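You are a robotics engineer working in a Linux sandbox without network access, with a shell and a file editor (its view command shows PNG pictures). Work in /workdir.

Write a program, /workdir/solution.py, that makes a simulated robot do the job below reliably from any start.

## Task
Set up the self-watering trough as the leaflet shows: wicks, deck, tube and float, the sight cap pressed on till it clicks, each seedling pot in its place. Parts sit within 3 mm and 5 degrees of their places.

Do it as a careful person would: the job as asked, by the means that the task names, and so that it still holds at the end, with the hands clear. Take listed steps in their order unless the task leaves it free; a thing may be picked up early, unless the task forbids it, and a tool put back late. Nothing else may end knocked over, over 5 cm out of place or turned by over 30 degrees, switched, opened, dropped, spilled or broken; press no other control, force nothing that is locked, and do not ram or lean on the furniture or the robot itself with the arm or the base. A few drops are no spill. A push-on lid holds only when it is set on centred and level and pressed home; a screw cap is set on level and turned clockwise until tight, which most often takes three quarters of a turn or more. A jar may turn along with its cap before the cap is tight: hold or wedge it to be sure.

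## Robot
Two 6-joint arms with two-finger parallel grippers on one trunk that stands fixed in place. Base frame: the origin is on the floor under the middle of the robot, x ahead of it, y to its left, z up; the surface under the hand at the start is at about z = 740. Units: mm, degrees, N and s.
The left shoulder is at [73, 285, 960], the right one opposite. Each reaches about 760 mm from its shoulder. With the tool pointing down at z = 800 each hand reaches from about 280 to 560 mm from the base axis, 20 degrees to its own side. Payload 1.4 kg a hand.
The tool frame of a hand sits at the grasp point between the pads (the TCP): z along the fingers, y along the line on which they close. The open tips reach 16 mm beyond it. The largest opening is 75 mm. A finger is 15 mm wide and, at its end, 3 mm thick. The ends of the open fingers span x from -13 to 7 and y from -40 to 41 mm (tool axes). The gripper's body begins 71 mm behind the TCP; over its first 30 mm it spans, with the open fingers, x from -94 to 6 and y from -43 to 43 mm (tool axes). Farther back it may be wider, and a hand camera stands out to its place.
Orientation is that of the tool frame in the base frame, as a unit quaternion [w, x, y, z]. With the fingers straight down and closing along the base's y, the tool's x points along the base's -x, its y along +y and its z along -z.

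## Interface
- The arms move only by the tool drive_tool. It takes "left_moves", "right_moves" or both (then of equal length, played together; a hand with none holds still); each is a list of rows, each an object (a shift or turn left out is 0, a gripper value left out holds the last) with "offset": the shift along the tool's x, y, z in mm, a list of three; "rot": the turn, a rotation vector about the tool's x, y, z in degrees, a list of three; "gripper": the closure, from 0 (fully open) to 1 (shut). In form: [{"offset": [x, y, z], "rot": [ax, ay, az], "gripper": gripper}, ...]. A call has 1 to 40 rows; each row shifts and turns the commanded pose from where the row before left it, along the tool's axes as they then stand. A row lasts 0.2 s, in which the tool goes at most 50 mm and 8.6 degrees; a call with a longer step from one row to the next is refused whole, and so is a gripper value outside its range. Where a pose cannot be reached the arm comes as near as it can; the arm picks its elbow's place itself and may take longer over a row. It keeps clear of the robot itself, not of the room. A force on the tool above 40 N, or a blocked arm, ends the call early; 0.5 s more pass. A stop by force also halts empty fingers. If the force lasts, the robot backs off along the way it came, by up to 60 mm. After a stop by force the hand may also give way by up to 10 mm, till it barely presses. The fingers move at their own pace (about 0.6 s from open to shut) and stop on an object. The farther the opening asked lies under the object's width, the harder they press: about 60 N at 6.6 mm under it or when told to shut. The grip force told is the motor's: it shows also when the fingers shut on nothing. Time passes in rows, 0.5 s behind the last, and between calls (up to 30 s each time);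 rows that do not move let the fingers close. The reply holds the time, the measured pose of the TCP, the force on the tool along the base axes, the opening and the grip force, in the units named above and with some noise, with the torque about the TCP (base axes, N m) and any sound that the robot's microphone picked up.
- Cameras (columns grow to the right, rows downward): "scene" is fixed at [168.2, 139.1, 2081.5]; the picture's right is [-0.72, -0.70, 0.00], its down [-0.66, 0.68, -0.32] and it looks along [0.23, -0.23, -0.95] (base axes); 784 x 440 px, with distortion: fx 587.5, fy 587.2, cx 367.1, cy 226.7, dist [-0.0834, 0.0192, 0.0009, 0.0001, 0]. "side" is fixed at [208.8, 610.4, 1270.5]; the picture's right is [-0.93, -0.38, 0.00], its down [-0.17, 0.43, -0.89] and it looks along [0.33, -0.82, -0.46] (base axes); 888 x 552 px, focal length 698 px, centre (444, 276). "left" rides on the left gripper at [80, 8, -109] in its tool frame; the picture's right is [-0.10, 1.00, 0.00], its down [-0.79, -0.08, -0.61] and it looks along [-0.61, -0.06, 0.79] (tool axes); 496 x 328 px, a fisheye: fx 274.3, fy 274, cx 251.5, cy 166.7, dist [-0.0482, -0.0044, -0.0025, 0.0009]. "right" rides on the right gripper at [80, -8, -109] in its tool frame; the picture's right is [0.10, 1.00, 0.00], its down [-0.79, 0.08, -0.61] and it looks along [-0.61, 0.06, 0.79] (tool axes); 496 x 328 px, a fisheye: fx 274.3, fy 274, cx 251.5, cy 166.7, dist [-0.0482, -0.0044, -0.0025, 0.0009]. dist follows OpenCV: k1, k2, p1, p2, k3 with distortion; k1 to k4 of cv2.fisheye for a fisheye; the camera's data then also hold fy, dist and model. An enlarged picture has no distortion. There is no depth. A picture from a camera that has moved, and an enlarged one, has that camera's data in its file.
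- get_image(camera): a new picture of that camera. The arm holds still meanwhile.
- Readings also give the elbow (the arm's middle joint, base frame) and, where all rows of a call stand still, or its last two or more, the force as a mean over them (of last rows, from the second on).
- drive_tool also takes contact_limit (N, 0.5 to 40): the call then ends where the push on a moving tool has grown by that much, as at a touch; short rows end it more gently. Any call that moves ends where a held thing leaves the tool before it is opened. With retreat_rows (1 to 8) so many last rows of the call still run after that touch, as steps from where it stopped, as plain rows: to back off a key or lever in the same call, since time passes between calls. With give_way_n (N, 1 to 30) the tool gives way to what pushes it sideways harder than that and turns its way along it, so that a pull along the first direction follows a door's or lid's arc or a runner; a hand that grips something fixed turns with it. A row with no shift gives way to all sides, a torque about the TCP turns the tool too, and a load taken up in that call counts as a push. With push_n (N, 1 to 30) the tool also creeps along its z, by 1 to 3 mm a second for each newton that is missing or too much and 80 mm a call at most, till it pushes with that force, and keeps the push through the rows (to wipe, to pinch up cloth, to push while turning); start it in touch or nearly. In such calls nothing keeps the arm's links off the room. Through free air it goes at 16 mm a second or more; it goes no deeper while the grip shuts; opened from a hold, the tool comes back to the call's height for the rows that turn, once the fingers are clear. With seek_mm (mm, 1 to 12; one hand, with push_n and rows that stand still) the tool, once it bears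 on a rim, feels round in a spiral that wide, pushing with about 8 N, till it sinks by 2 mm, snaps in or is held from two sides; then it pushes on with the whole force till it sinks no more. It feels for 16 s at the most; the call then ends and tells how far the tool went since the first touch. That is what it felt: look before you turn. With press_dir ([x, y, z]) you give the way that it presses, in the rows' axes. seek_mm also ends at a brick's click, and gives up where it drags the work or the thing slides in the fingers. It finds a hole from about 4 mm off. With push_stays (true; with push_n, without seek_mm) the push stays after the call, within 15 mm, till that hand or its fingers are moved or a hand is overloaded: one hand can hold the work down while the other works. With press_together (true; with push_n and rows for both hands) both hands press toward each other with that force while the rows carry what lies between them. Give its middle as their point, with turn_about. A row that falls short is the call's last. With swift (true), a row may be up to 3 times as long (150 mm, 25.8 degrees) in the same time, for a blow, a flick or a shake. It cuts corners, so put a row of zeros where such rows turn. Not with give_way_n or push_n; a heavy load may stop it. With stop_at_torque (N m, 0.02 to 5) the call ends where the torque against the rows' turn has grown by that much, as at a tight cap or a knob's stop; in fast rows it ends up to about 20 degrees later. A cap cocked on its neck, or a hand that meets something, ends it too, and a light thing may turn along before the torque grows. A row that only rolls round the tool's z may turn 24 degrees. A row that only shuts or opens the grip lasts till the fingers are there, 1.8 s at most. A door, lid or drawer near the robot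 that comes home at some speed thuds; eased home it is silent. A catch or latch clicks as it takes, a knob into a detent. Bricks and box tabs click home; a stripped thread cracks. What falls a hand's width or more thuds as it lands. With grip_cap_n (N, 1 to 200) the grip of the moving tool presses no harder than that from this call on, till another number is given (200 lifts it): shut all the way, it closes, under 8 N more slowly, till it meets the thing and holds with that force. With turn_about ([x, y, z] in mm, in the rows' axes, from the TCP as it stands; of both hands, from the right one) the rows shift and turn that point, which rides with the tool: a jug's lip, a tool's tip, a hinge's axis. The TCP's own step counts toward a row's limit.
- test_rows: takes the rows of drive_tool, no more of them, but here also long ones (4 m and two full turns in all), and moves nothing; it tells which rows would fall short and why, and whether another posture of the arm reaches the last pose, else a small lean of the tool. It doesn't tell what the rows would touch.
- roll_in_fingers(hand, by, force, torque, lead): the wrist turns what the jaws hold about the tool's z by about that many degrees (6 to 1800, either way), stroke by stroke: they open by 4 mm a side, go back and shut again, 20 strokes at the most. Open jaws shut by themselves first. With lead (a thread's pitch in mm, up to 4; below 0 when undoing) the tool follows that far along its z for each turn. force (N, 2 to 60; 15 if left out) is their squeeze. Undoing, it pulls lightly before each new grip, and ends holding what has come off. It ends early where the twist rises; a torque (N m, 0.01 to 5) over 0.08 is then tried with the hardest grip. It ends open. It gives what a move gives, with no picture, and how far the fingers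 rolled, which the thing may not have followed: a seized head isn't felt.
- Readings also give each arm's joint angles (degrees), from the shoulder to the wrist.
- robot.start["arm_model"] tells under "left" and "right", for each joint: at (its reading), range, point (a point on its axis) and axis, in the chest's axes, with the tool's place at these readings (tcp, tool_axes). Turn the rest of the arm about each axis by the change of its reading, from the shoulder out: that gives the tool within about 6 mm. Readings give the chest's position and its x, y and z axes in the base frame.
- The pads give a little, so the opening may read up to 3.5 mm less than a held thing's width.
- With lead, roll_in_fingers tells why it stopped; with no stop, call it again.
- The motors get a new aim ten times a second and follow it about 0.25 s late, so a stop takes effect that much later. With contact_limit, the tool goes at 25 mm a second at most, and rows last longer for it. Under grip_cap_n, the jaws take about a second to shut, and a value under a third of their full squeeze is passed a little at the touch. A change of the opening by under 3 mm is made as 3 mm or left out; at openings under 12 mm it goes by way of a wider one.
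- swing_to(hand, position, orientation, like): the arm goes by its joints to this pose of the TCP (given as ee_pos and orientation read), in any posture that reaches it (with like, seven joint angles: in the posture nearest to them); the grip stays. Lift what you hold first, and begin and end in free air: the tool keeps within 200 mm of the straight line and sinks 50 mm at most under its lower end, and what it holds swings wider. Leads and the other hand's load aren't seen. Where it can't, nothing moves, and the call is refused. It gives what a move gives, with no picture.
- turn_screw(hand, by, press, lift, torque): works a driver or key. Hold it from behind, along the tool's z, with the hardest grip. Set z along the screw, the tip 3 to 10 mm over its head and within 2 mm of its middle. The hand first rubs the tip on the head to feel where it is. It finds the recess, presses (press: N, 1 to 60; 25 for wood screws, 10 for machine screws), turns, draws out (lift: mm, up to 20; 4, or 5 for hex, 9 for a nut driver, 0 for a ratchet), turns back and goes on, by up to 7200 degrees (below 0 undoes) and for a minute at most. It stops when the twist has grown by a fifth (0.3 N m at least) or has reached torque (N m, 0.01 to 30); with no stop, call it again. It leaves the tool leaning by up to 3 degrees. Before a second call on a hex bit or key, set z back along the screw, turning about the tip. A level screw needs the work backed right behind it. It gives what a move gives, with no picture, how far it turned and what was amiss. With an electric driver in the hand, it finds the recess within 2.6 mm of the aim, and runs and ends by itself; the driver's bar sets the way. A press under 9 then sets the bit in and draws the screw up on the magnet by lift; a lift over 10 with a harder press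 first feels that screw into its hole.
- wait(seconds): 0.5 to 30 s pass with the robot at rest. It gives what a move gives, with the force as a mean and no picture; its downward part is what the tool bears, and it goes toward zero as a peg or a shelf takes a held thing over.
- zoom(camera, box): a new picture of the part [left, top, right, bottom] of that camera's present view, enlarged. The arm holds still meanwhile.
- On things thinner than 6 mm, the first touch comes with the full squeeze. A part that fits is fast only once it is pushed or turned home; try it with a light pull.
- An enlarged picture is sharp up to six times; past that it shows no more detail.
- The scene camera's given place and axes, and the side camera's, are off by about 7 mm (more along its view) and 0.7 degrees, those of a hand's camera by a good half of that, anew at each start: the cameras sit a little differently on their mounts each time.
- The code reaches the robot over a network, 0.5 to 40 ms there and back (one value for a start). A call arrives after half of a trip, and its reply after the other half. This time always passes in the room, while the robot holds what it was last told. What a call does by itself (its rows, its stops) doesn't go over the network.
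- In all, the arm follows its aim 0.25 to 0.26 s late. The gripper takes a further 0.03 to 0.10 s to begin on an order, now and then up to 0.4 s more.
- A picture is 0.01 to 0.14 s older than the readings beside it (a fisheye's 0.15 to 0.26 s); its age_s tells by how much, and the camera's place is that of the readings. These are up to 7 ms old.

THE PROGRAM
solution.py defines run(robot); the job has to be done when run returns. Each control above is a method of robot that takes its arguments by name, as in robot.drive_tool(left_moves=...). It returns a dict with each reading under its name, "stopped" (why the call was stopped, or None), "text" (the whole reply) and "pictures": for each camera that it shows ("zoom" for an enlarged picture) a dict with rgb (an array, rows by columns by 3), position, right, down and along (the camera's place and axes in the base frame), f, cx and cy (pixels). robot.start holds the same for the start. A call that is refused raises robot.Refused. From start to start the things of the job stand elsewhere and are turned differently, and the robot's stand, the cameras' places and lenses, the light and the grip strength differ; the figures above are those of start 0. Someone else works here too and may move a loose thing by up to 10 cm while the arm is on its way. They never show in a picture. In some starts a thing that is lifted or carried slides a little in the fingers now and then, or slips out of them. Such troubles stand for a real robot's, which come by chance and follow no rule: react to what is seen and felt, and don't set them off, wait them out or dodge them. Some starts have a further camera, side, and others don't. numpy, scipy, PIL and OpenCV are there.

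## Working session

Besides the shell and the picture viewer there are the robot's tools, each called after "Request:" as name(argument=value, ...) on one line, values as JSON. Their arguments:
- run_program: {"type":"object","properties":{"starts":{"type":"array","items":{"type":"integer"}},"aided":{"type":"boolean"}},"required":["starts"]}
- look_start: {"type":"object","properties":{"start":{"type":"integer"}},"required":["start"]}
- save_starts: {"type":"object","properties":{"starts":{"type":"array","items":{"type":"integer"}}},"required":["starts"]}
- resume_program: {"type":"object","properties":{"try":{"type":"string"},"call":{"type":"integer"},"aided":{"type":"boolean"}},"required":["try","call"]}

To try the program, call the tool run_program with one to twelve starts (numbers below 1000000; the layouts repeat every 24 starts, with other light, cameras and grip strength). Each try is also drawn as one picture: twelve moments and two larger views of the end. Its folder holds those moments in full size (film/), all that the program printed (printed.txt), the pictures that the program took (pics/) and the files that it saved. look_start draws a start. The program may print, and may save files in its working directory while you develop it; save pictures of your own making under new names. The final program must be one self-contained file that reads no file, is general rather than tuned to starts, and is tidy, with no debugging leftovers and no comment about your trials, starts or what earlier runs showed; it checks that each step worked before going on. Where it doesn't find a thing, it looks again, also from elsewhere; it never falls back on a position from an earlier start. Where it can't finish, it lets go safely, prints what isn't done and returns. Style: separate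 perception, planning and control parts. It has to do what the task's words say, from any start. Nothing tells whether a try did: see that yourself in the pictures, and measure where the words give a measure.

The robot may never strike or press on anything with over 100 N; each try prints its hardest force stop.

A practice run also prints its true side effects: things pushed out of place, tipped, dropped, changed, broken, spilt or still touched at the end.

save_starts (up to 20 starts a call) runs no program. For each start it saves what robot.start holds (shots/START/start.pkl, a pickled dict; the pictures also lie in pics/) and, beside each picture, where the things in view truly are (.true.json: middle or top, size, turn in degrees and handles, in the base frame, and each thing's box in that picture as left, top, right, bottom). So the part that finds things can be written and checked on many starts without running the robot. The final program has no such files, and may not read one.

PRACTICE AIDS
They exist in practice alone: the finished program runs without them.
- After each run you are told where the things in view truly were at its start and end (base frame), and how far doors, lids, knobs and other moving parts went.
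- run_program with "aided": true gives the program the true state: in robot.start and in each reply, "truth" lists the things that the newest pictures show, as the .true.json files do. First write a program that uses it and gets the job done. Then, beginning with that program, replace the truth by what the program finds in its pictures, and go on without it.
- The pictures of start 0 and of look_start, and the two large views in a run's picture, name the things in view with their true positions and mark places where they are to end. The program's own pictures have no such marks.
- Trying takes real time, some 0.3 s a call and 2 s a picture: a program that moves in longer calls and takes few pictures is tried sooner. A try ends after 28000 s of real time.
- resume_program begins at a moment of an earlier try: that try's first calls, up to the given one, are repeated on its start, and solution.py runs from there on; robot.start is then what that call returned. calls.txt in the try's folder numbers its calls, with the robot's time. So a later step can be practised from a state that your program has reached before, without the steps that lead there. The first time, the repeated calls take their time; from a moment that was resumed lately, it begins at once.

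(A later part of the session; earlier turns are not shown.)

```bash
cd /workdir && wc -l src/*.py && cat src/a_geometry.py src/b_parts.py
```

```text
   310 src/a_geometry.py
   239 src/b_parts.py
   195 src/c_edges.py
   149 src/d_belief.py
   426 src/e_survey.py
   112 src/e_teyes.py
   331 src/f_plan.py
   163 src/h_hand.py
   331 src/i_handle.py
   151 src/j_job.py
  2407 total
"""Sets up the self-watering trough: wicks, deck, tube, float, sight cap and seedling pots.

Units are mm, N and s; angles are in degrees where they are named, in radians inside twists.
The file has five parts: geometry and part models, perception, planning, control, and the job.
"""
import functools
import itertools
import re

import cv2
import numpy as np
from scipy import ndimage
from scipy.spatial import ConvexHull
from scipy.spatial.transform import Rotation

# ======================================================================================
# Geometry
# ======================================================================================

UP = np.array([0.0, 0.0, 1.0])
DEG = np.pi / 180


def unit(v):
    v = np.asarray(v, float)
    return v / np.maximum(np.linalg.norm(v, axis=-1, keepdims=True), 1e-12)


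def rot(v):
    """Rotation matrix of a rotation vector (radians)."""
    return cv2.Rodrigues(np.asarray(v, float))[0]


def about(axis, angle):
    """Rotation matrices about the x (0), y (1) or z (2) axis for an array of angles."""
    angle = np.asarray(angle, float) * DEG
    i, j = (axis + 1) % 3, (axis + 2) % 3
    R = np.zeros(angle.shape + (3, 3))
    R[..., axis, axis] = 1
    R[..., i, i] = R[..., j, j] = np.cos(angle)
    R[..., j, i], R[..., i, j] = np.sin(angle), -np.sin(angle)
    return R


def rotvec(R):
    return Rotation.from_matrix(R).as_rotvec()


def frame(R=None, t=(0, 0, 0)):
    """A pose, or an array of poses, as 4 x 4 matrices."""
    R, t = np.eye(3) if R is None else R, np.asarray(t, float)
    T = np.zeros(np.broadcast_shapes(R.shape[:-2], t.shape[:-1]) + (4, 4))
    T[..., :3, :3], T[..., :3, 3], T[..., 3, 3] = R, t, 1
    return T


def inv(T):
    return frame(T[:3, :3].T, -T[:3, :3].T @ T[:3, 3])


def apply(T, X):
    return np.asarray(X, float) @ T[:3, :3].T + T[:3, 3]


def shifted(T, d):
    """The pose T moved by d along the axes that it is given in."""
    return frame(T[..., :3, :3], T[..., :3, 3] + d)


def twisted(T, d):
    """The pose T shifted by d[:3] and turned by d[3:], both along its own axes."""
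    return T @ frame(rot(d[3:]), d[:3])


def twist_between(A, B):
    D = inv(A) @ B
    return np.r_[D[:3, 3], rotvec(D[:3, :3])]


def adjoint(T):
    """Takes a twist along the axes of T to the axes of the frame that T is given in."""
    R = T[:3, :3]
    return np.block([[R, np.cross(T[:3, 3], R.T).T], [np.zeros((3, 3)), R]])


def variances(shift, turn):
    """Covariance of a twist from its standard deviations in mm and degrees."""
    return np.diag(np.r_[np.broadcast_to(shift, 3), np.broadcast_to(turn, 3) * DEG] ** 2)


def level_variances(T, shift, turn):
    """The same for deviations along the base's axes, as a twist of the pose T."""
    R = np.kron(np.eye(2), T[:3, :3].T)
    return R @ variances(shift, turn) @ R.T


def blend(A, B, s):
    return twisted(A, s * twist_between(A, B))


def flat_pose(x, y, z, yaw=0.0):
    return frame(about(2, yaw), (x, y, z))


def heading(v):
    return np.arctan2(v[1], v[0]) / DEG


def direction(angle):
    return np.array([np.cos(angle * DEG), np.sin(angle * DEG), 0.0])


def wrap(angle):
    return (angle + 180) % 360 - 180


def angle_between(a, b):
    return np.arccos(np.clip(unit(a) @ unit(b), -1, 1)) / DEG


def turn_onto(a, b):
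    """The smallest rotation that takes direction a to direction b."""
    return rot(unit(np.cross(a, b)) * angle_between(a, b) * DEG)


def tool_rotation(azimuth, tilt):
    """Fingers down and closing level; the hand's camera faces `azimuth`, the tips lean that way by `tilt`."""
    return about(2, azimuth) @ about(1, -np.asarray(tilt)) @ np.diag([-1.0, 1.0, -1.0])


def hull(points):
    """Planes (outward normal, offset) of the convex hull of the points."""
    return np.unique(np.round(ConvexHull(points).equations, 5), axis=0)


def box(xs, ys, zs):
    return hull(list(itertools.product(xs, ys, zs)))


def ring_points(r, z, x=0.0, n=20):
    a = np.arange(n) * 2 * np.pi / n
    return np.c_[x + r * np.cos(a), r * np.sin(a), np.full(n, z)]


def drum(r0, z0, r1, z1, x=0.0):
    return hull(np.vstack([ring_points(r0, z0, x), ring_points(r1, z1, x)]))


def ray_span(planes, start, step, grow):
    """Where the rays start + s * step enter and leave a convex solid that is grown by `grow`."""
    gap = grow - (start @ planes[:, :3].T + planes[:, 3])
    rate = step @ planes[:, :3].T
    rate = np.where(np.abs(rate) < 1e-9, 1e-9, rate)
    s = gap / rate
    return np.where(rate < 0, s, -np.inf).max(1), np.where(rate > 0, s, np.inf).min(1)


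class Arm:
    """Kinematics of one arm. Joint angles turn the same way for both arms here."""

    SHOULDER, UPPER, FORE, WRIST = (20, 0, 0), (0, 0, 264), (245, 0, 60), (0, 0, -74)
    TOOL = np.array([44.0, 0.0, 166.3])
    FLIP = np.diag([-1.0, 1.0, -1.0])
    STIFFNESS = np.array([80e3, 80e3, 80e3, 10e3, 10e3, 10e3]) * DEG      # N mm for a degree

    def __init__(self, model, chest):
        self.base = np.array([*model["point"][0][:2], model["point"][1][2]]) + chest
        self.sign = np.sign(model["axis"][0][2])
        self.limits = self.read_limits = np.sort([self.angles(end) for end in np.array(model["range"]).T], axis=0)

    def angles(self, reading):
        q = np.asarray(reading, float)[[0, 1, 3, 4, 5, 6]] - (0, 0, 0, 0, 90, 0)
        return q * (self.sign, 1, 1, 1, self.sign, self.sign)

    def chain(self, q):
        """The tool's pose, and a point and the axis of each joint."""
        turn = about(2, q[..., 0])
        pitch = turn @ about(1, q[..., 1] + q[..., 2] + q[..., 3] - 180)
        shoulder = self.base + turn @ self.SHOULDER
        elbow = shoulder + turn @ about(1, q[..., 1]) @ self.UPPER
        bend = elbow + turn @ about(1, q[..., 1] + q[..., 2] - 90) @ self.FORE
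        wrist = bend + pitch @ self.WRIST
        R = pitch @ about(0, -q[..., 4]) @ about(2, -q[..., 5]) @ self.FLIP
        points = [np.broadcast_to(self.base, wrist.shape), shoulder, elbow, bend, wrist, wrist]
        axes = [turn[..., 2], turn[..., 1], turn[..., 1], turn[..., 1], -pitch[..., 0], R[..., 2]]
        return frame(R, wrist + R @ self.TOOL), np.stack(points, -2), np.stack(axes, -2)

    def pose(self, q):
        return self.chain(np.asarray(q, float))[0]

    def jacobian(self, q):
        """The tool's twist, along its own axes, for a degree of each joint."""
        T, points, axes = self.chain(q)
        return np.vstack([T[:3, :3].T @ np.cross(axes, T[:3, 3] - points).T, T[:3, :3].T @ axes.T]) * DEG

    def solve(self, T):
        """Joint angles for tool poses, and how many degrees they keep from the limits (below 0: out of reach)."""
        R = T[..., :3, :3]
        wrist = T[..., :3, 3] - R @ self.TOOL - self.base
        q1 = np.arctan2(wrist[..., 1], wrist[..., 0]) / DEG
        M = about(2, -q1) @ R @ self.FLIP
        pitch = np.arctan2(M[..., 0, 2], M[..., 2, 2]) / DEG
        q5 = np.arcsin(np.clip(M[..., 1, 2], -1, 1)) / DEG
        q6 = -np.arctan2(M[..., 1, 0], M[..., 1, 1]) / DEG
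        link = about(1, pitch) @ self.WRIST
        r = np.hypot(wrist[..., 0], wrist[..., 1]) - self.SHOULDER[0] - link[..., 0]
        z = wrist[..., 2] - link[..., 2]
        upper, fore, span = self.UPPER[2], np.linalg.norm(self.FORE), np.hypot(r, z)
        bent = np.arccos(np.clip((span ** 2 - upper ** 2 - fore ** 2) / (2 * upper * fore), -1, 1))
        q2 = (np.arctan2(r, z) - np.arctan2(fore * np.sin(bent), upper + fore * np.cos(bent))) / DEG
        q3 = (bent + np.arctan2(self.FORE[2], self.FORE[0])) / DEG
        q = np.stack([q1, q2, q3, pitch + 180 - q2 - q3, q5, q6], -1)
        slack = np.minimum(q - self.limits[0], self.limits[1] - q).min(-1)
        return q, np.minimum(slack, (upper + fore - span - 3) / 2)


class Shape:
    """A rigid thing: convex solids with holes, and the edges by which it is seen.

    An edge's cue is a weighting of log red, green and blue that is higher on the edge's
    `inside`; a cue of zeros stands for a change of any kind. An edge with a `facing`
    counts only for cameras on that side of it.
    """

    def __init__(self):
        self.solids = []
        self.cones = []
        self.edges = np.zeros((0, 15))
        self.centre, self.radius = np.zeros(3), 0.0

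    def solid(self, planes, *holes):
        self.solids.append((planes, holes))
        return self

    def bound(self, centre, radius):
        self.centre, self.radius = np.array(centre, float), radius
        return self

    def _add(self, points, *rest):
        parts = [np.broadcast_to(np.asarray(a, float), points.shape) for a in (points, *rest)]
        self.edges = np.vstack([self.edges, np.hstack(parts)])

    def line(self, a, b, inside, cue, step=6.0, facing=(0, 0, 0)):
        a, b = np.array(a, float), np.array(b, float)
        n = max(2, int(round(np.linalg.norm(b - a) / step)))
        self._add(a + np.outer((np.arange(n) + 0.5) / n, b - a), unit(b - a), inside, cue, facing)

    def rectangle(self, hx, hy, z, inside, cue, step=6.0, facing=(0, 0)):
        """A level rectangle; `inside` and `facing` are given as (outward, upward)."""
        for out, half, spacing in (((0, hy, 0), (hx, 0, 0), step), ((hx, 0, 0), (0, hy, 0), step / 2)):
            for middle in (np.array(out), -np.array(out)):
                sides = [unit(middle) * v[0] + UP * v[1] for v in (inside, facing)]
                self.line(middle - half + UP * z, middle + half + UP * z, sides[0], cue, spacing, sides[1])

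    def circle(self, r, z, inside, cue, x=0.0, n=24, facing=(0, 0)):
        """A level circle; `inside` and `facing` are given as (outward, upward)."""
        out = ring_points(1.0, 0.0, n=n)
        self._add(out * r + (x, 0, z), np.cross(UP, out), out * inside[0] + UP * inside[1], cue,
                  out * facing[0] + UP * facing[1])

    def turned(self, profile, cue, *holes):
        """A body of revolution with the (radius, height) corners given from below, seen by its outline."""
        corners = np.array([(0, profile[0][1]), *profile, (0, profile[-1][1])], float)
        runs = unit(np.diff(corners, axis=0))
        normals = runs[:, ::-1] * (1, -1)
        for (r0, z0), (r1, z1) in zip(profile, profile[1:]):
            if z1 > z0:
                self.solid(drum(r0, z0, r1, z1), *holes)
                self.cones.append((r0, z0, r1, z1, np.array(cue, float), int(np.clip((z1 - z0) / 2, 1, 14))))
        for (r, z), below, above, run in zip(profile, normals, normals[1:], runs[1:]):
            if below @ run < 0:
                for away in (below, above):
                    self.circle(r, z, -below - above, cue, n=int(np.clip(3 * r, 24, 48)), facing=-away)
        return self

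    def edges_from(self, eye):
        """Edge samples as rows (point, tangent, inside, cue) for a camera at `eye`."""
        rows = [self.edges[((eye - self.edges[:, :3]) * self.edges[:, 12:]).sum(1) >= 0, :12]]
        for r0, z0, r1, z1, cue, n in self.cones:
            slope = (r1 - r0) / (z1 - z0)
            c = (r0 + slope * (eye[2] - z0)) / max(np.hypot(eye[0], eye[1]), 1e-6)
            if abs(c) >= 0.98:
                continue
            s = (np.arange(n)[:, None] + 0.5) / n
            for side in (1, -1):
                out = direction(heading(eye) + side * np.arccos(c) / DEG)
                points = out * (r0 + s * (r1 - r0)) + UP * (z0 + s * (z1 - z0))
                rows.append(np.hstack([points, np.tile(np.r_[unit(out * slope + UP), -out, cue], (n, 1))]))
        return np.vstack(rows)

    def hides(self, points, eye, grow):
        """Which of the points the shape hides from the eye (both in the shape's frame)."""
        step = eye - points
        s = np.clip(((self.centre - points) * step).sum(1) / (step * step).sum(1), 0, 1)
        near = np.linalg.norm(points + s[:, None] * step - self.centre, axis=1) < self.radius + max(grow, 0)
        hidden = np.zeros(len(points), bool)
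        for planes, holes in self.solids:
            k = np.flatnonzero(near & ~hidden)
            if not len(k):
                break
            a, b = ray_span(planes, points[k], step[k], grow)
            a, b = np.maximum(a, 0), np.minimum(b, 1)
            hit = a < b
            for hole in holes:
                c, d = ray_span(hole, points[k], step[k], -grow)
                hit &= (c > a) | (d < b)
            hidden[k] = hit
        return hidden


# ======================================================================================
# Models of the parts and of the hand
# ======================================================================================

TABLE = 740.0
ANY = np.zeros(3)
LIGHT = np.ones(3) / 3
RED = np.array([1.0, -0.7, -0.3])
WOOD = np.array([0.6, 0.2, -0.8])
POT_CUES = {"pink": (1.0, -1.3, 0.3), "yellow": (0.4, 0.4, -0.8), "blue": (-0.9, 0.0, 0.9)}

WICK_SEATS = (-98.0, -40.0, 40.0)        # along the trough, whose +x end takes the tube
TUBE_SEAT = 98.0
POT_SEATS = {"pink": -98.0, "yellow": -40.0, "blue": 40.0}      # as the leaflet shows them
FLOOR, SOCKET_TOP, LEDGE, RIM = 8.4, 18.4, 50.0, 62.0
PLATE = 4.0                              # the deck's thickness
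CAP_DEPTH = 8.0                          # how far the cap goes onto the tube
LEAFLET_DEPTH, LEAFLET_TOP = 134.0, 265.0
FINGER = [(16, -5, 2.6), (1.5, -18, 5.3), (-12, -30, 7.6), (-37.5, -57, 18.3), (-57, -92, 26)]    # z, back edge, thickness


def trough_shape():
    s = Shape().bound((0, 0, 31), 145)
    s.solid(box((-134, 134), (-39, 39), (1, LEDGE - 0.5)), box((-127.1, 127.1), (-32.1, 32.1), (FLOOR - 0.1, 80)))
    flare = [(i * x, j * y, z) for i in (1, -1) for j in (1, -1) for x, y, z in ((128, 33, 40), (134.9, 39.9, 72))]
    s.solid(box((-134, 134), (-39, 39), (LEDGE - 0.5, RIM - 0.7)), hull(flare))
    s.rectangle(133.8, 38.8, RIM - 0.8, (-1, -1), ANY, facing=(-1, 0))
    s.rectangle(132.3, 37.3, RIM - 0.3, (1, 0), ANY, facing=(1, -0.25))
    s.rectangle(127.05, 32.1, LEDGE - 0.4, (1, 0), LIGHT, 9, facing=(-1, 0))
    s.rectangle(129.95, 35.1, LEDGE + 0.1, (-1, 0), LIGHT, 9, facing=(-1, 0))
    s.rectangle(126.6, 31.85, FLOOR, (-1, 0), LIGHT, 9, facing=(-1, 0))
    for i, j in itertools.product((1, -1), repeat=2):
        for away in ((-i, 0, 0), (0, -j, 0)):
            s.line((134.2 * i, 39.1 * j, 6), (134.2 * i, 39.1 * j, 58), (-i, -j, 0), ANY, facing=away)
    for x, inner in [(x, 8.95) for x in WICK_SEATS] + [(TUBE_SEAT, 13.85)]:
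        s.solid(drum(inner + 2.3, FLOOR, inner + 2.3, SOCKET_TOP, x), drum(inner + 0.2, 0, inner + 0.2, 30, x))
        s.circle(inner, SOCKET_TOP, (1, 0), LIGHT, x, 16, facing=(-1, 0.1))
        s.circle(inner + 2.45, SOCKET_TOP, (-1, 0), LIGHT, x, 16, facing=(1, 0))
    return s


def deck_shape():
    holes = [(x, 21.25) for x in WICK_SEATS] + [(TUBE_SEAT, 12.85)]
    s = Shape().bound((0, 0, 10), 136)
    s.solid(box((-129, 129), (-34, 34), (0, PLATE)), *[drum(r + 0.2, -8, r + 0.2, 12, x) for x, r in holes])
    s.solid(box((-6, 6), (-16, 16), (0, 29)))
    s.rectangle(129, 34.05, PLATE, (-1, 0), LIGHT, 8)
    for x, r in holes:
        s.circle(r, PLATE, (1, 0), LIGHT, x, 32)
    return s


def block_shape():
    s = Shape().bound((0, 0, 8), 120).solid(box((-115, 115), (-22, 22), (0, 17)))
    s.rectangle(115, 22, 17, (-1, 0), WOOD, facing=(-1, 0))
    s.rectangle(115, 22, 0, (-1, 1), WOOD, facing=(1, 0))
    return s


def leaflet_shape():
    """The leaning card, from the middle of its lower edge on; x runs along that edge."""
    corners = [(-210, 0, 1), (210, 0, 1), (210, LEAFLET_DEPTH, LEAFLET_TOP), (-210, LEAFLET_DEPTH, LEAFLET_TOP)]
    s = Shape().bound((0, 67, 132), 260).solid(hull(corners + [(x, y + 2, z - 1) for x, y, z in corners]))
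    for a, b, inside, step in ((0, 1, (0, 1, 0), 7), (1, 2, (-1, 0, 0), 12), (3, 0, (1, 0, 0), 12)):
        s.line(corners[a], corners[b], inside, ANY, step)
    return s


def wick_shape():
    return Shape().bound((0, 0, 18), 20).turned([(5.4, 0), (7, 2.8), (7, 33.2), (5.4, 36)], RED)


def tube_shape():
    s = Shape().bound((0, 0, 35), 38).turned([(12, 0), (12, 70)], ANY, drum(9.1, -8, 9.1, 78))
    for z, face in ((0, -1), (70, 1)):
        s.circle(8.85, z, (1, 0), LIGHT, n=32, facing=(0, face))
    s.circle(12, 70, (-1, 0), ANY, n=32, facing=(1, 0))
    return s


def float_shape():
    s = Shape().bound((0, 0, 44), 46).turned([(6.1, 0), (8.05, 3.2), (8.05, 20.2), (2.86, 23.3)], ANY)
    s.circle(8.05, 20.2, (-1, 1), LIGHT, n=32, facing=(1, 0))
    return s.turned([(2.86, 23.3), (2.86, 62.5), (4.3, 62.5), (6.44, 65.25), (6.44, 85.25), (4.3, 88)], RED)


def cap_shape(line):
    """The collar and the two rings on the glass, which look `line` mm wide."""
    s = Shape().bound((0, 0, 25), 30).turned([(15.1, 0), (15.1, 11.0)], ANY, drum(12, -8, 12, 20))
    s.circle(12.3, 0, (1, 0), LIGHT, n=32, facing=(0, -1))
    for z, side in itertools.product((25.4, 41.4), (1, -1)):
        s.circle(13.35, z + side * line / 2, (0, side), LIGHT, n=32, facing=(1, 0))
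    if line > 2:
        s.cones.append((13.25, 14, 13.25, 48, ANY, 10))
    return s


def pot_shape(colour):
    s = Shape().bound((0, 0, 25), 36).turned([(17.2, 0), (19.7, 30), (25, 30), (25, 50.1)], POT_CUES[colour])
    s.circle(25, 50.1, (-1, 0), LIGHT, n=32, facing=(1, 0))
    s.circle(22.93, 50.1, (1, 0), LIGHT, n=32, facing=(-1, 0))
    return s


def finger_outline(gap):
    """The fingers' dark outline as the hand's camera sees it, in the tool frame."""
    lines = [((5.84, 2.9, 14.5), (5.78, 6.86, -7.5), (0, -1, 0), 0), ((6.12, 9.34, -16.5), (6.06, 18.24, -37.5), (0, -1, 0), 0),
             ((6.5, 0.3, 14.0), (6.5, 1.5, 14.0), (-1, 0, -1), 0), ((-17.9, 0.12, 1.5), (-44.1, 1.9, -27.5), (0, 1, 0), 30),
             ((-5.4, 0.12, 15.0), (-11.8, 0.12, 8.5), (0, 1, 0), 30), ((3.5, 0.12, 15.6), (-3.5, 0.12, 15.6), (0, 1, 0), 60)]
    s = Shape()
    for side, (a, b, inside, least_gap) in itertools.product((1, -1), lines):
        if gap > least_gap:
            ends = (np.array([a, b]) + (0, gap / 2, 0)) * (1, side, 1)
            s.line(*ends, np.array(inside) * (1, side, 1), -LIGHT, min(2.0, np.linalg.norm(ends[1] - ends[0]) / 4))
    return s


def finger_points(gap, side):
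    """Corners of one finger's convex pieces in the tool frame."""
    pieces = [[(x, y, z) for z, back, thick in part for x in (6.3, back) for y in (0, thick)]
              for part in (FINGER[:3], FINGER[2:])]
    return [(np.array(piece, float) + (0, gap / 2, 0)) * (1, side, 1) for piece in pieces]


@functools.lru_cache(None)
def hand_shape(gap):
    s = Shape().bound((-40, 0, -60), 150)
    for side in (1, -1):
        for piece in finger_points(gap, side):
            s.solid(hull(piece))
    return s.solid(box((-94, 8), (-46, 46), (-101, -56)))


def hand_balls(gap):
    """Balls (x, y, z, radius) in the tool frame that outline the fingers, the body and the camera."""
    z, back, thick = np.array(FINGER).T
    balls = []
    for level in (16, 11, 6, 1, -5, -11, -17, -23, -30, -37, -44, -51, -57):
        x0, y1 = np.interp(-level, -z, back), np.interp(-level, -z, thick)
        across = np.linspace(x0, 6.3, int(np.ceil((6.3 - x0) / 12)) + 1)
        corners = [(x, y1) for x in across] + [(x0, 0), (6.3, 0)]
        balls += [(x, side * (gap / 2 + y), level, max(0, -level - 20) / 12) for x, y in corners for side in (1, -1)]
    balls += [(x, y, -76, 17) for x in (-82, -56, -30, -4) for y in (-32, 0, 32)]
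    balls += [(x, 0, -117, 12) for x in (5, 25, 45, 62)] + [(85, -7, -116, 21), (85, 7, -116, 21)]
    return np.array(balls + [(-44, 0, -110, 34), (-44, 0, -160, 36)], float)


class Grasp:
    """A way to hold a part: the tool's pose in the part's frame and the width between the pads."""

    PAD = np.array([0.0, 0.0, 10.0])      # the middle of the pads' bearing part, in the tool frame

    def __init__(self, R, height, width, penalty):
        self.pose, self.width, self.penalty = frame(R, height * UP - R @ self.PAD), width, penalty


def side_grasps(height, width, tilts, best=20, penalty=0.0, azimuths=(0,)):
    return [Grasp(tool_rotation(azimuth, tilt), height, width, penalty + ((abs(tilt) - best) / 25) ** 2)
            for azimuth in azimuths for tilt in tilts]


def cross_grasps(height, width):
    """For a part that lies: the fingers point across its axis rather than along it."""
    return side_grasps(height, width, (60, 65, 70, 90, 105, 120, 130, 140, -40, -45, -50, -60, -75, -90, -105, -120), 90, 0.5)


def end_grasps(length, penalty):
    """For a part that lies: a pad on each of its ends."""
    return [Grasp(about(0, turn), length / 2, length, penalty) for turn in (90, -90)]


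class Kind:
    """What the program knows of a sort of part.

    `steps` are the (radius, top) of a round part, which may spin freely about its axis;
    `slabs` are the (x, y, half length, half width, top) of the others.
    """

    def __init__(self, name, shape, grasps=(), steps=(), slabs=(), squeeze=15, reversible=False, two_ended=False, far_shape=None):
        self.name, self.shape, self.grasps, self.squeeze = name, shape, grasps, squeeze
        self.steps, self.slabs = steps, slabs
        self.reversible, self.two_ended = reversible, two_ended      # either end will do; the ends look nearly alike
        self.round, self.far_shape, self.screen, self.evidence = bool(steps), far_shape or shape, shape, 0.4
        self.height = max(row[-1] for row in steps or slabs)
        self.radius = max(r for r, _ in steps) if steps else max(np.hypot(abs(x) + a, abs(y) + b) for x, y, a, b, _ in slabs)
        self.spare = max(10.5 - self.radius, 0)      # a thin part that lies is held this much higher, to keep the tips off the table

    def turned_round(self, T, angle=180):
        """The pose T turned about the upright through the part's middle; half a turn changes its ends over."""
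        middle = frame(None, apply(T, UP * self.height / 2))
        return middle @ frame(about(2, angle)) @ inv(middle) @ T

    def prisms(self, T):
        """Upright prisms (x, y, yaw, half length, half width, rounding, top) that enclose the part at pose T."""
        rows = [(*apply(T, (x, y, 0))[:2], heading(T[:3, 0]), a, b, 0, T[2, 3] + top) for x, y, a, b, top in self.slabs]
        lean = np.hypot(*T[:2, 2])
        for r, top in self.steps:
            ends = apply(T, [(0, 0, 0), (0, 0, top)])
            half = max(top * lean / 2 - 0.6 * r * lean, 0)
            rows.append((*ends.mean(0)[:2], heading(T[:3, 2]), half, 0, r, ends[:, 2].max() + r * lean))
        return rows

    def corners(self):
        """Points whose hull encloses the part."""
        if self.round:
            return np.vstack([ring_points(r, z, n=12) for r, top in self.steps for z in (0, top)])
        return np.array([(x + i * a, y + j * b, z) for x, y, a, b, top in self.slabs
                         for i in (1, -1) for j in (1, -1) for z in (0, top)], float)

    def balls(self):
        """Balls that outline the part in its own frame."""
        if self.round:
            r, top = self.steps[0]
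            return np.array([(0, 0, z, r) for z in np.linspace(r, max(top - r, r), 5)], float)
        _, _, a, b, _ = self.slabs[0]
        return np.array([(x, y, 3, 3) for x in np.linspace(3 - a, a - 3, 19) for y in np.linspace(3 - b, b - 3, 5)])


UPRIGHT = (0, 8, 15, 22, 29, 35, 40, 45, 50, 55)
WALLS = [(0, 0, 135, 40, SOCKET_TOP)] + [
    wall for s in (1, -1) for wall in ((0, 38 * s, 135, 2, RIM), (133 * s, 0, 2, 40, RIM),
                                       (0, 36 * s, 135, 4, LEDGE), (131 * s, 0, 4, 40, LEDGE))]
TROUGH = Kind("trough", trough_shape(), slabs=WALLS, two_ended=True)
LEAFLET = Kind("leaflet", leaflet_shape(), slabs=[(0, 67, 210, 67, 0), (0, LEAFLET_DEPTH, 210, 0, LEAFLET_TOP)])
BLOCK = Kind("parts block", block_shape(), slabs=[(0, 0, 115, 22, 17)])
WICK = Kind("wick", wick_shape(), side_grasps(22, 14, UPRIGHT) + side_grasps(28, 14, UPRIGHT, penalty=0.7)
            + side_grasps(31, 14, UPRIGHT[4:], penalty=3) + cross_grasps(26, 14) + end_grasps(36, 2),
            steps=[(7, 36)], reversible=True)
DECK = Kind("deck", deck_shape(), side_grasps(16, 12, UPRIGHT, azimuths=(90, -90))
            + side_grasps(17, 32, (-15, 0, 10, 20, 30, 40), 10, 1.5, (0, 180)),
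            slabs=[(0, 0, 129, 34, PLATE), (0, 0, 6, 16, 29)], squeeze=40, two_ended=True)
TUBE = Kind("tube", tube_shape(), side_grasps(58, 24, UPRIGHT) + cross_grasps(55, 24), steps=[(12, 70)], squeeze=25, reversible=True)
FLOAT = Kind("float", float_shape(), side_grasps(76, 13, UPRIGHT) + cross_grasps(76, 13), steps=[(8, 88)])
CAP = Kind("sight cap", cap_shape(0.74), side_grasps(28, 26.5, UPRIGHT + (60, 65, 70), 35) + side_grasps(38, 26.5, (45, 50, 55), 35, 0.5)
           + cross_grasps(28, 26.5)[3:] + end_grasps(50, 2), steps=[(15, 50)], squeeze=35, two_ended=True, far_shape=cap_shape(3.4))
POTS = {colour: Kind(colour + " pot", pot_shape(colour), side_grasps(43, 50, UPRIGHT) + cross_grasps(41, 50),
                     steps=[(25, 50), (20, 94)], squeeze=20) for colour in POT_SEATS}
```

```bash
cd /workdir && cat src/d_belief.py src/e_teyes.py
```

```text
# ======================================================================================
# Perception: one joint estimate of where the parts, the cameras and the hands truly are
# ======================================================================================

class Belief:
    """The covariance of all estimated frames, as in an extended Kalman filter."""

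    def __init__(self):
        self.P = np.zeros((0, 0))
        self.nodes = []

    def add(self, node, covariance):
        n = len(self.P)
        node.at = slice(n, n + len(covariance))
        self.P = np.pad(self.P, (0, len(covariance)))
        self.P[node.at, node.at] = covariance
        self.nodes.append(node)

    def relation(self, viewer, node):
        """The node's pose in the viewer's frame, and how its twist depends on the state."""
        T = inv(viewer.pose) @ node.pose
        return T, node.jacobian() - adjoint(inv(T)) @ viewer.jacobian()

    def expect(self, viewer, node):
        T, G = self.relation(viewer, node)
        return T, G @ self.P @ G.T

    def update(self, viewer, node, fit):
        total = np.zeros(len(self.P))
        for _ in range(3):
            T, G = self.relation(viewer, node)
            gain = self.P @ G.T @ np.linalg.inv(np.eye(6) + fit.info @ G @ self.P @ G.T)
            step = gain @ (fit.info @ (twist_between(T, fit.pose) + G @ total) + fit.pull) - total
            total += step
            for other in self.nodes:
                other.correct(step[other.at])
        self.P -= gain @ fit.info @ G @ self.P
        self.P = (self.P + self.P.T) / 2


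class Node:
    """An uncertain frame that rides on its parent (None: the base frame)."""

    def __init__(self, belief, parent, local, covariance):
        self.belief, self.parent, self.local = belief, parent, local
        belief.add(self, covariance)

    @property
    def pose(self):
        return self.parent.pose @ self.local if self.parent else self.local

    def jacobian(self):
        J = adjoint(inv(self.local)) @ self.parent.jacobian() if self.parent else np.zeros((6, len(self.belief.P)))
        J[:, self.at] = np.eye(6)
        return J

    def correct(self, step):
        self.local = twisted(self.local, step)

    def put(self, parent, local, covariance):
        """Start the estimate afresh."""
        self.parent, self.local = parent, local
        self.belief.P[self.at, :] = self.belief.P[:, self.at] = 0
        self.doubt(covariance)

    def doubt(self, covariance):
        self.belief.P[self.at, self.at] += covariance


class ToolNode:
    """A hand's true tool frame: the readings plus a lasting offset and a changing play in each joint."""

    OFFSET = np.array([1.2, 1.5, 1.5, 2.0, 2.0, 2.0])
    PLAY = np.array([0.2, 0.15, 0.2, 0.4, 0.4, 0.5])

    def __init__(self, belief, arm, told, q):
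        self.belief, self.arm, self.told, self.q = belief, arm, told, q
        self.state = np.zeros(12)
        belief.add(self, np.diag(np.r_[self.OFFSET, self.PLAY] ** 2))

    @property
    def error(self):
        return self.state[:6] + self.state[6:]

    @property
    def pose(self):
        return self.told @ inv(self.arm.pose(self.q)) @ self.arm.pose(self.q + self.error)

    def jacobian(self):
        J = np.zeros((6, len(self.belief.P)))
        J[:, self.at] = np.tile(self.arm.jacobian(self.q + self.error), 2)
        return J

    def correct(self, step):
        self.state += step

    def moved(self, told, q):
        travel = np.abs(q - self.q)
        keep = np.r_[np.ones(6), np.exp(-(travel + 0.1 * travel.max() + 0.05) / 1.5)]
        drift = np.minimum(travel.max(), 30) / 30 * (0.25 * self.PLAY) ** 2
        P = self.belief.P
        P[self.at, :] *= keep[:, None]
        P[:, self.at] *= keep
        P[self.at, self.at] += np.diag(np.r_[drift, (1 - keep[6:] ** 2) * self.PLAY ** 2])
        self.state *= keep
        self.told, self.q = told, q
        self.arm.limits = self.arm.read_limits + self.error

    def told_for(self, pose):
        """What the readings will be when the tool truly is at this pose."""
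        q = self.arm.solve(pose)[0]
        return pose @ inv(self.arm.pose(q)) @ self.arm.pose(q - self.error)


class Camera(Node):
    """A camera, with the lens of its plain picture for aiming enlarged ones."""

    def __init__(self, robot, name, belief, tool=None):
        self.robot, self.name, self.lens = robot, name, robot.start["pictures"][name]
        self.size = np.array(np.shape(self.lens["rgb"])[1::-1])
        self.mount = inv(tool.told) @ camera_pose(self.lens) if tool else camera_pose(self.lens)
        spread = variances((3, 3, 5.5), 0.3) if tool else variances((7, 7, 12), 0.7)
        super().__init__(belief, tool, self.mount, spread)

    def lens_pixels(self, X):
        """Where points (camera frame) lie in the plain picture."""
        k, r = self.lens.get("dist", np.zeros(4)), np.maximum(np.hypot(X[:, 0], X[:, 1]), 1e-9)
        a = np.arctan2(r, X[:, 2]) if self.lens.get("model") == "fisheye" else r / X[:, 2]
        a = a * (1 + k[0] * a ** 2 + k[1] * a ** 4)
        return self.lens["f"] * X[:, :2] * (a / r)[:, None] + (self.lens["cx"], self.lens["cy"])

    def zoom(self, low, high):
        low = np.clip(low, 0, self.size - 40)
        high = np.clip(high, low + 40, self.size)
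        reply = self.robot.zoom(camera=self.name, box=[int(v) for v in (*low, *high)])
        view = View(reply["pictures"]["zoom"])
        if self.parent:
            self.parent.told = view.told @ inv(self.mount)
        return view

    def look_at(self, points, margin):
        """An enlarged picture of these points (base frame) and `margin` mm round them."""
        X = apply(inv(self.pose), points)
        X = np.vstack([X + margin * np.array(d) for d in ((1, 0, 0), (-1, 0, 0), (0, 1, 0), (0, -1, 0))])
        X[:, 2] = np.maximum(X[:, 2], np.abs(X[:, :2]).max(1) / 1.3)
        pixels = self.lens_pixels(X)
        return self.zoom(pixels.min(0), pixels.max(0))




# ======================================================================================
# Perception: asking the cameras
# ======================================================================================

class Eyes:
    """Takes pictures and brings the bench up to date from them."""

    def __init__(self, robot, bench, hands):
        self.bench, self.belief, self.hands = bench, bench.belief, hands
        self.scene = Camera(robot, "scene", Belief())
        self.overhead = self.last_survey = None

    def survey(self):
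        """Looks over the whole table with the scene camera, in tiles that are fine enough for the small parts."""
        n = int(np.clip(np.ceil((self.scene.pose[2, 3] - TABLE) / self.scene.lens["f"] / 1.3), 2, 4))
        tile = self.scene.size / n
        view = plan_view([self.scene.zoom(tile * corner - tile / 30, tile * corner + tile * 31 / 30)
                          for corner in itertools.product(range(n), repeat=2)])
        self.overhead = self.overhead or Node(self.belief, None, view.told, variances((7, 7, 12), 0.7))
        self.last_survey = self.bench.survey(self.overhead, view, [hand.outline() for hand in self.hands])
        self.map_clutter()

    def map_clutter(self):
        self.last_survey.eye = self.overhead.pose
        self.bench.clutter = Clutter(self.last_survey)

    def find_fingers(self, hand):
        """Measures where the hand's camera sits from the outline of the empty fingers."""
        view = hand.camera.look_at(apply(hand.pose, [(0, 0, 12), (-10, 0, -40)]), hand.gap / 2 + 14)
        fit = fit_shape(view, finger_outline(hand.gap), *self.belief.expect(hand.camera, hand.tool))
        if fit and fit.found > 0.6:
            self.belief.update(hand.camera, hand.tool, fit)
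        return bool(fit) and fit.found > 0.6

    def picture(self, hand, things, margin):
        """A picture that shows the things whole."""
        return hand.camera.look_at(np.vstack([t.corners for t in things]), margin)

    def screens(self, hand, thing):
        """What may hide the thing from the hand's camera."""
        back, others = inv(hand.camera.pose), [t for t in self.bench.things if t.state != "lost" and t is not thing]
        doubt = [0.6 + 2 * np.sqrt(np.trace(self.belief.expect(thing, t)[1][:3, :3]) / 3) for t in others]
        return [(hand_shape(round(hand.gap * 2) / 2), back @ hand.pose, 0.8)] + [
            (t.kind.screen, back @ t.pose, min(grow, 3)) for t, grow in zip(others, doubt)
            if np.linalg.norm(t.middle - thing.middle) < 220 + t.kind.radius]

    def in_sight(self, hand, view, thing):
        """How many of the thing's edge samples the picture should show."""
        return len(Samples(view, thing.kind.shape, inv(hand.camera.pose) @ thing.pose, self.screens(hand, thing)))

    def measure(self, hand, view, thing):
        """Fits the thing in a picture. True: found; False: it isn't there; None: too little of it is in sight."""
        if self.in_sight(hand, view, thing) < 14:
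            return None
        screens = self.screens(hand, thing)
        T, covariance = self.belief.expect(hand.camera, thing)
        best = moved = None
        for share, enough in ((0.05, 0.75), (1, 0.6), (12, 1)):
            shaken = share * thing.shake()
            fit = fit_shape(view, thing.kind.shape, T, 1.5 * covariance + shaken, screens)
            if fit and fit.count >= 14 and (not best or fit.score > best.score + 0.04):
                best, moved = fit.blurred(variances(0.08, 0.08)), shaken
            if best and best.found >= enough:
                break
        surprising = best and best.surprise(T, covariance) > 20
        if not best or best.found < thing.kind.evidence + 0.1 * surprising:
            return False
        if surprising:
            thing.doubt(moved + (thing.state == "loose") * level_variances(thing.pose, (40, 40, 0), (0, 0, 10)))
        self.belief.update(hand.camera, thing, best)
        return True

    def check_ends(self, hand, view, thing):
        """Turns the thing's estimate round if the picture shows it the other way round."""
        shape, screens, turned = thing.kind.shape, self.screens(hand, thing), thing.kind.turned_round(thing.pose)
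        T, covariance = self.belief.expect(hand.camera, thing)
        flip, covariance = inv(thing.pose) @ turned, 1.5 * covariance + thing.shake()
        fits = [fit_shape(view, shape, T @ F, adjoint(inv(F)) @ covariance @ adjoint(inv(F)).T, screens) for F in (np.eye(4), flip)]
        if all(fits):
            T = fits[0].pose if fits[0].score > fits[1].score else fits[1].pose @ flip
            kept, changed = (fit_shape(view, shape, pose, variances(1, 0.5), screens) for pose in (T, T @ flip))
            if kept and changed and changed.found > 0.6 and changed.score > kept.score + 0.03:
                thing.rest(turned, 6, 3)

    def search(self, hand, thing, point, within, guesses=()):
        """Looks for a lost thing at some guessed poses, and lying or standing anywhere round a point."""
        kind, view = thing.kind, hand.camera.look_at(ring_points(within + 20, 0, n=8) + point, 15)
        for other in self.bench.neighbours(point, within):
            self.measure(hand, view, self.bench.stand_in(other))
        eye = hand.camera.pose
        screens = [(hand_shape(FULL_GAP), inv(eye) @ hand.pose, 0.8)] + [
            (t.kind.screen, inv(eye) @ t.pose, 1.5) for t in self.bench.standing()]
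        rough = sweep(view, eye, kind.shape, fallen_poses(kind), self.bench.perches(kind, point, within),
                      lambda pose, spots: (spots, np.zeros(len(spots))), 3)
        poses, fits = distinct(rough, kind, 3, 21), []
        poses += [kind.turned_round(pose) for pose in poses if kind.two_ended]
        for pose, in_sight in [(pose, 0) for pose in guesses] + [(pose, 0.6) for pose in poses]:
            T, covariance = inv(eye) @ pose, level_variances(pose, (4, 4, 7), (6, 6, 4))
            fit = fit_shape(view, kind.shape, T, covariance, screens)
            if (fit and fit.count >= 25 and fit.seen > in_sight and fit.found > 0.65 and fit.score > 0.3 and fit.surprise(T, covariance) < 15
                    and thing.refutations(eye @ fit.pose) < 2 and self.bench.fits_with(thing, eye @ fit.pose)):
                fits.append(fit)
        if fits:
            fit = max(fits, key=lambda f: f.score + 0.1 * f.seen)
            thing.put(None, eye @ fit.pose, variances(8, 10))
            thing.state, thing.sighted, thing.concealed = "loose", False, True
            self.belief.update(hand.camera, thing, fit.blurred(variances(1, 1)))
            self.last_survey.explain(kind, thing.pose)
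            self.map_clutter()
        return bool(fits)
```

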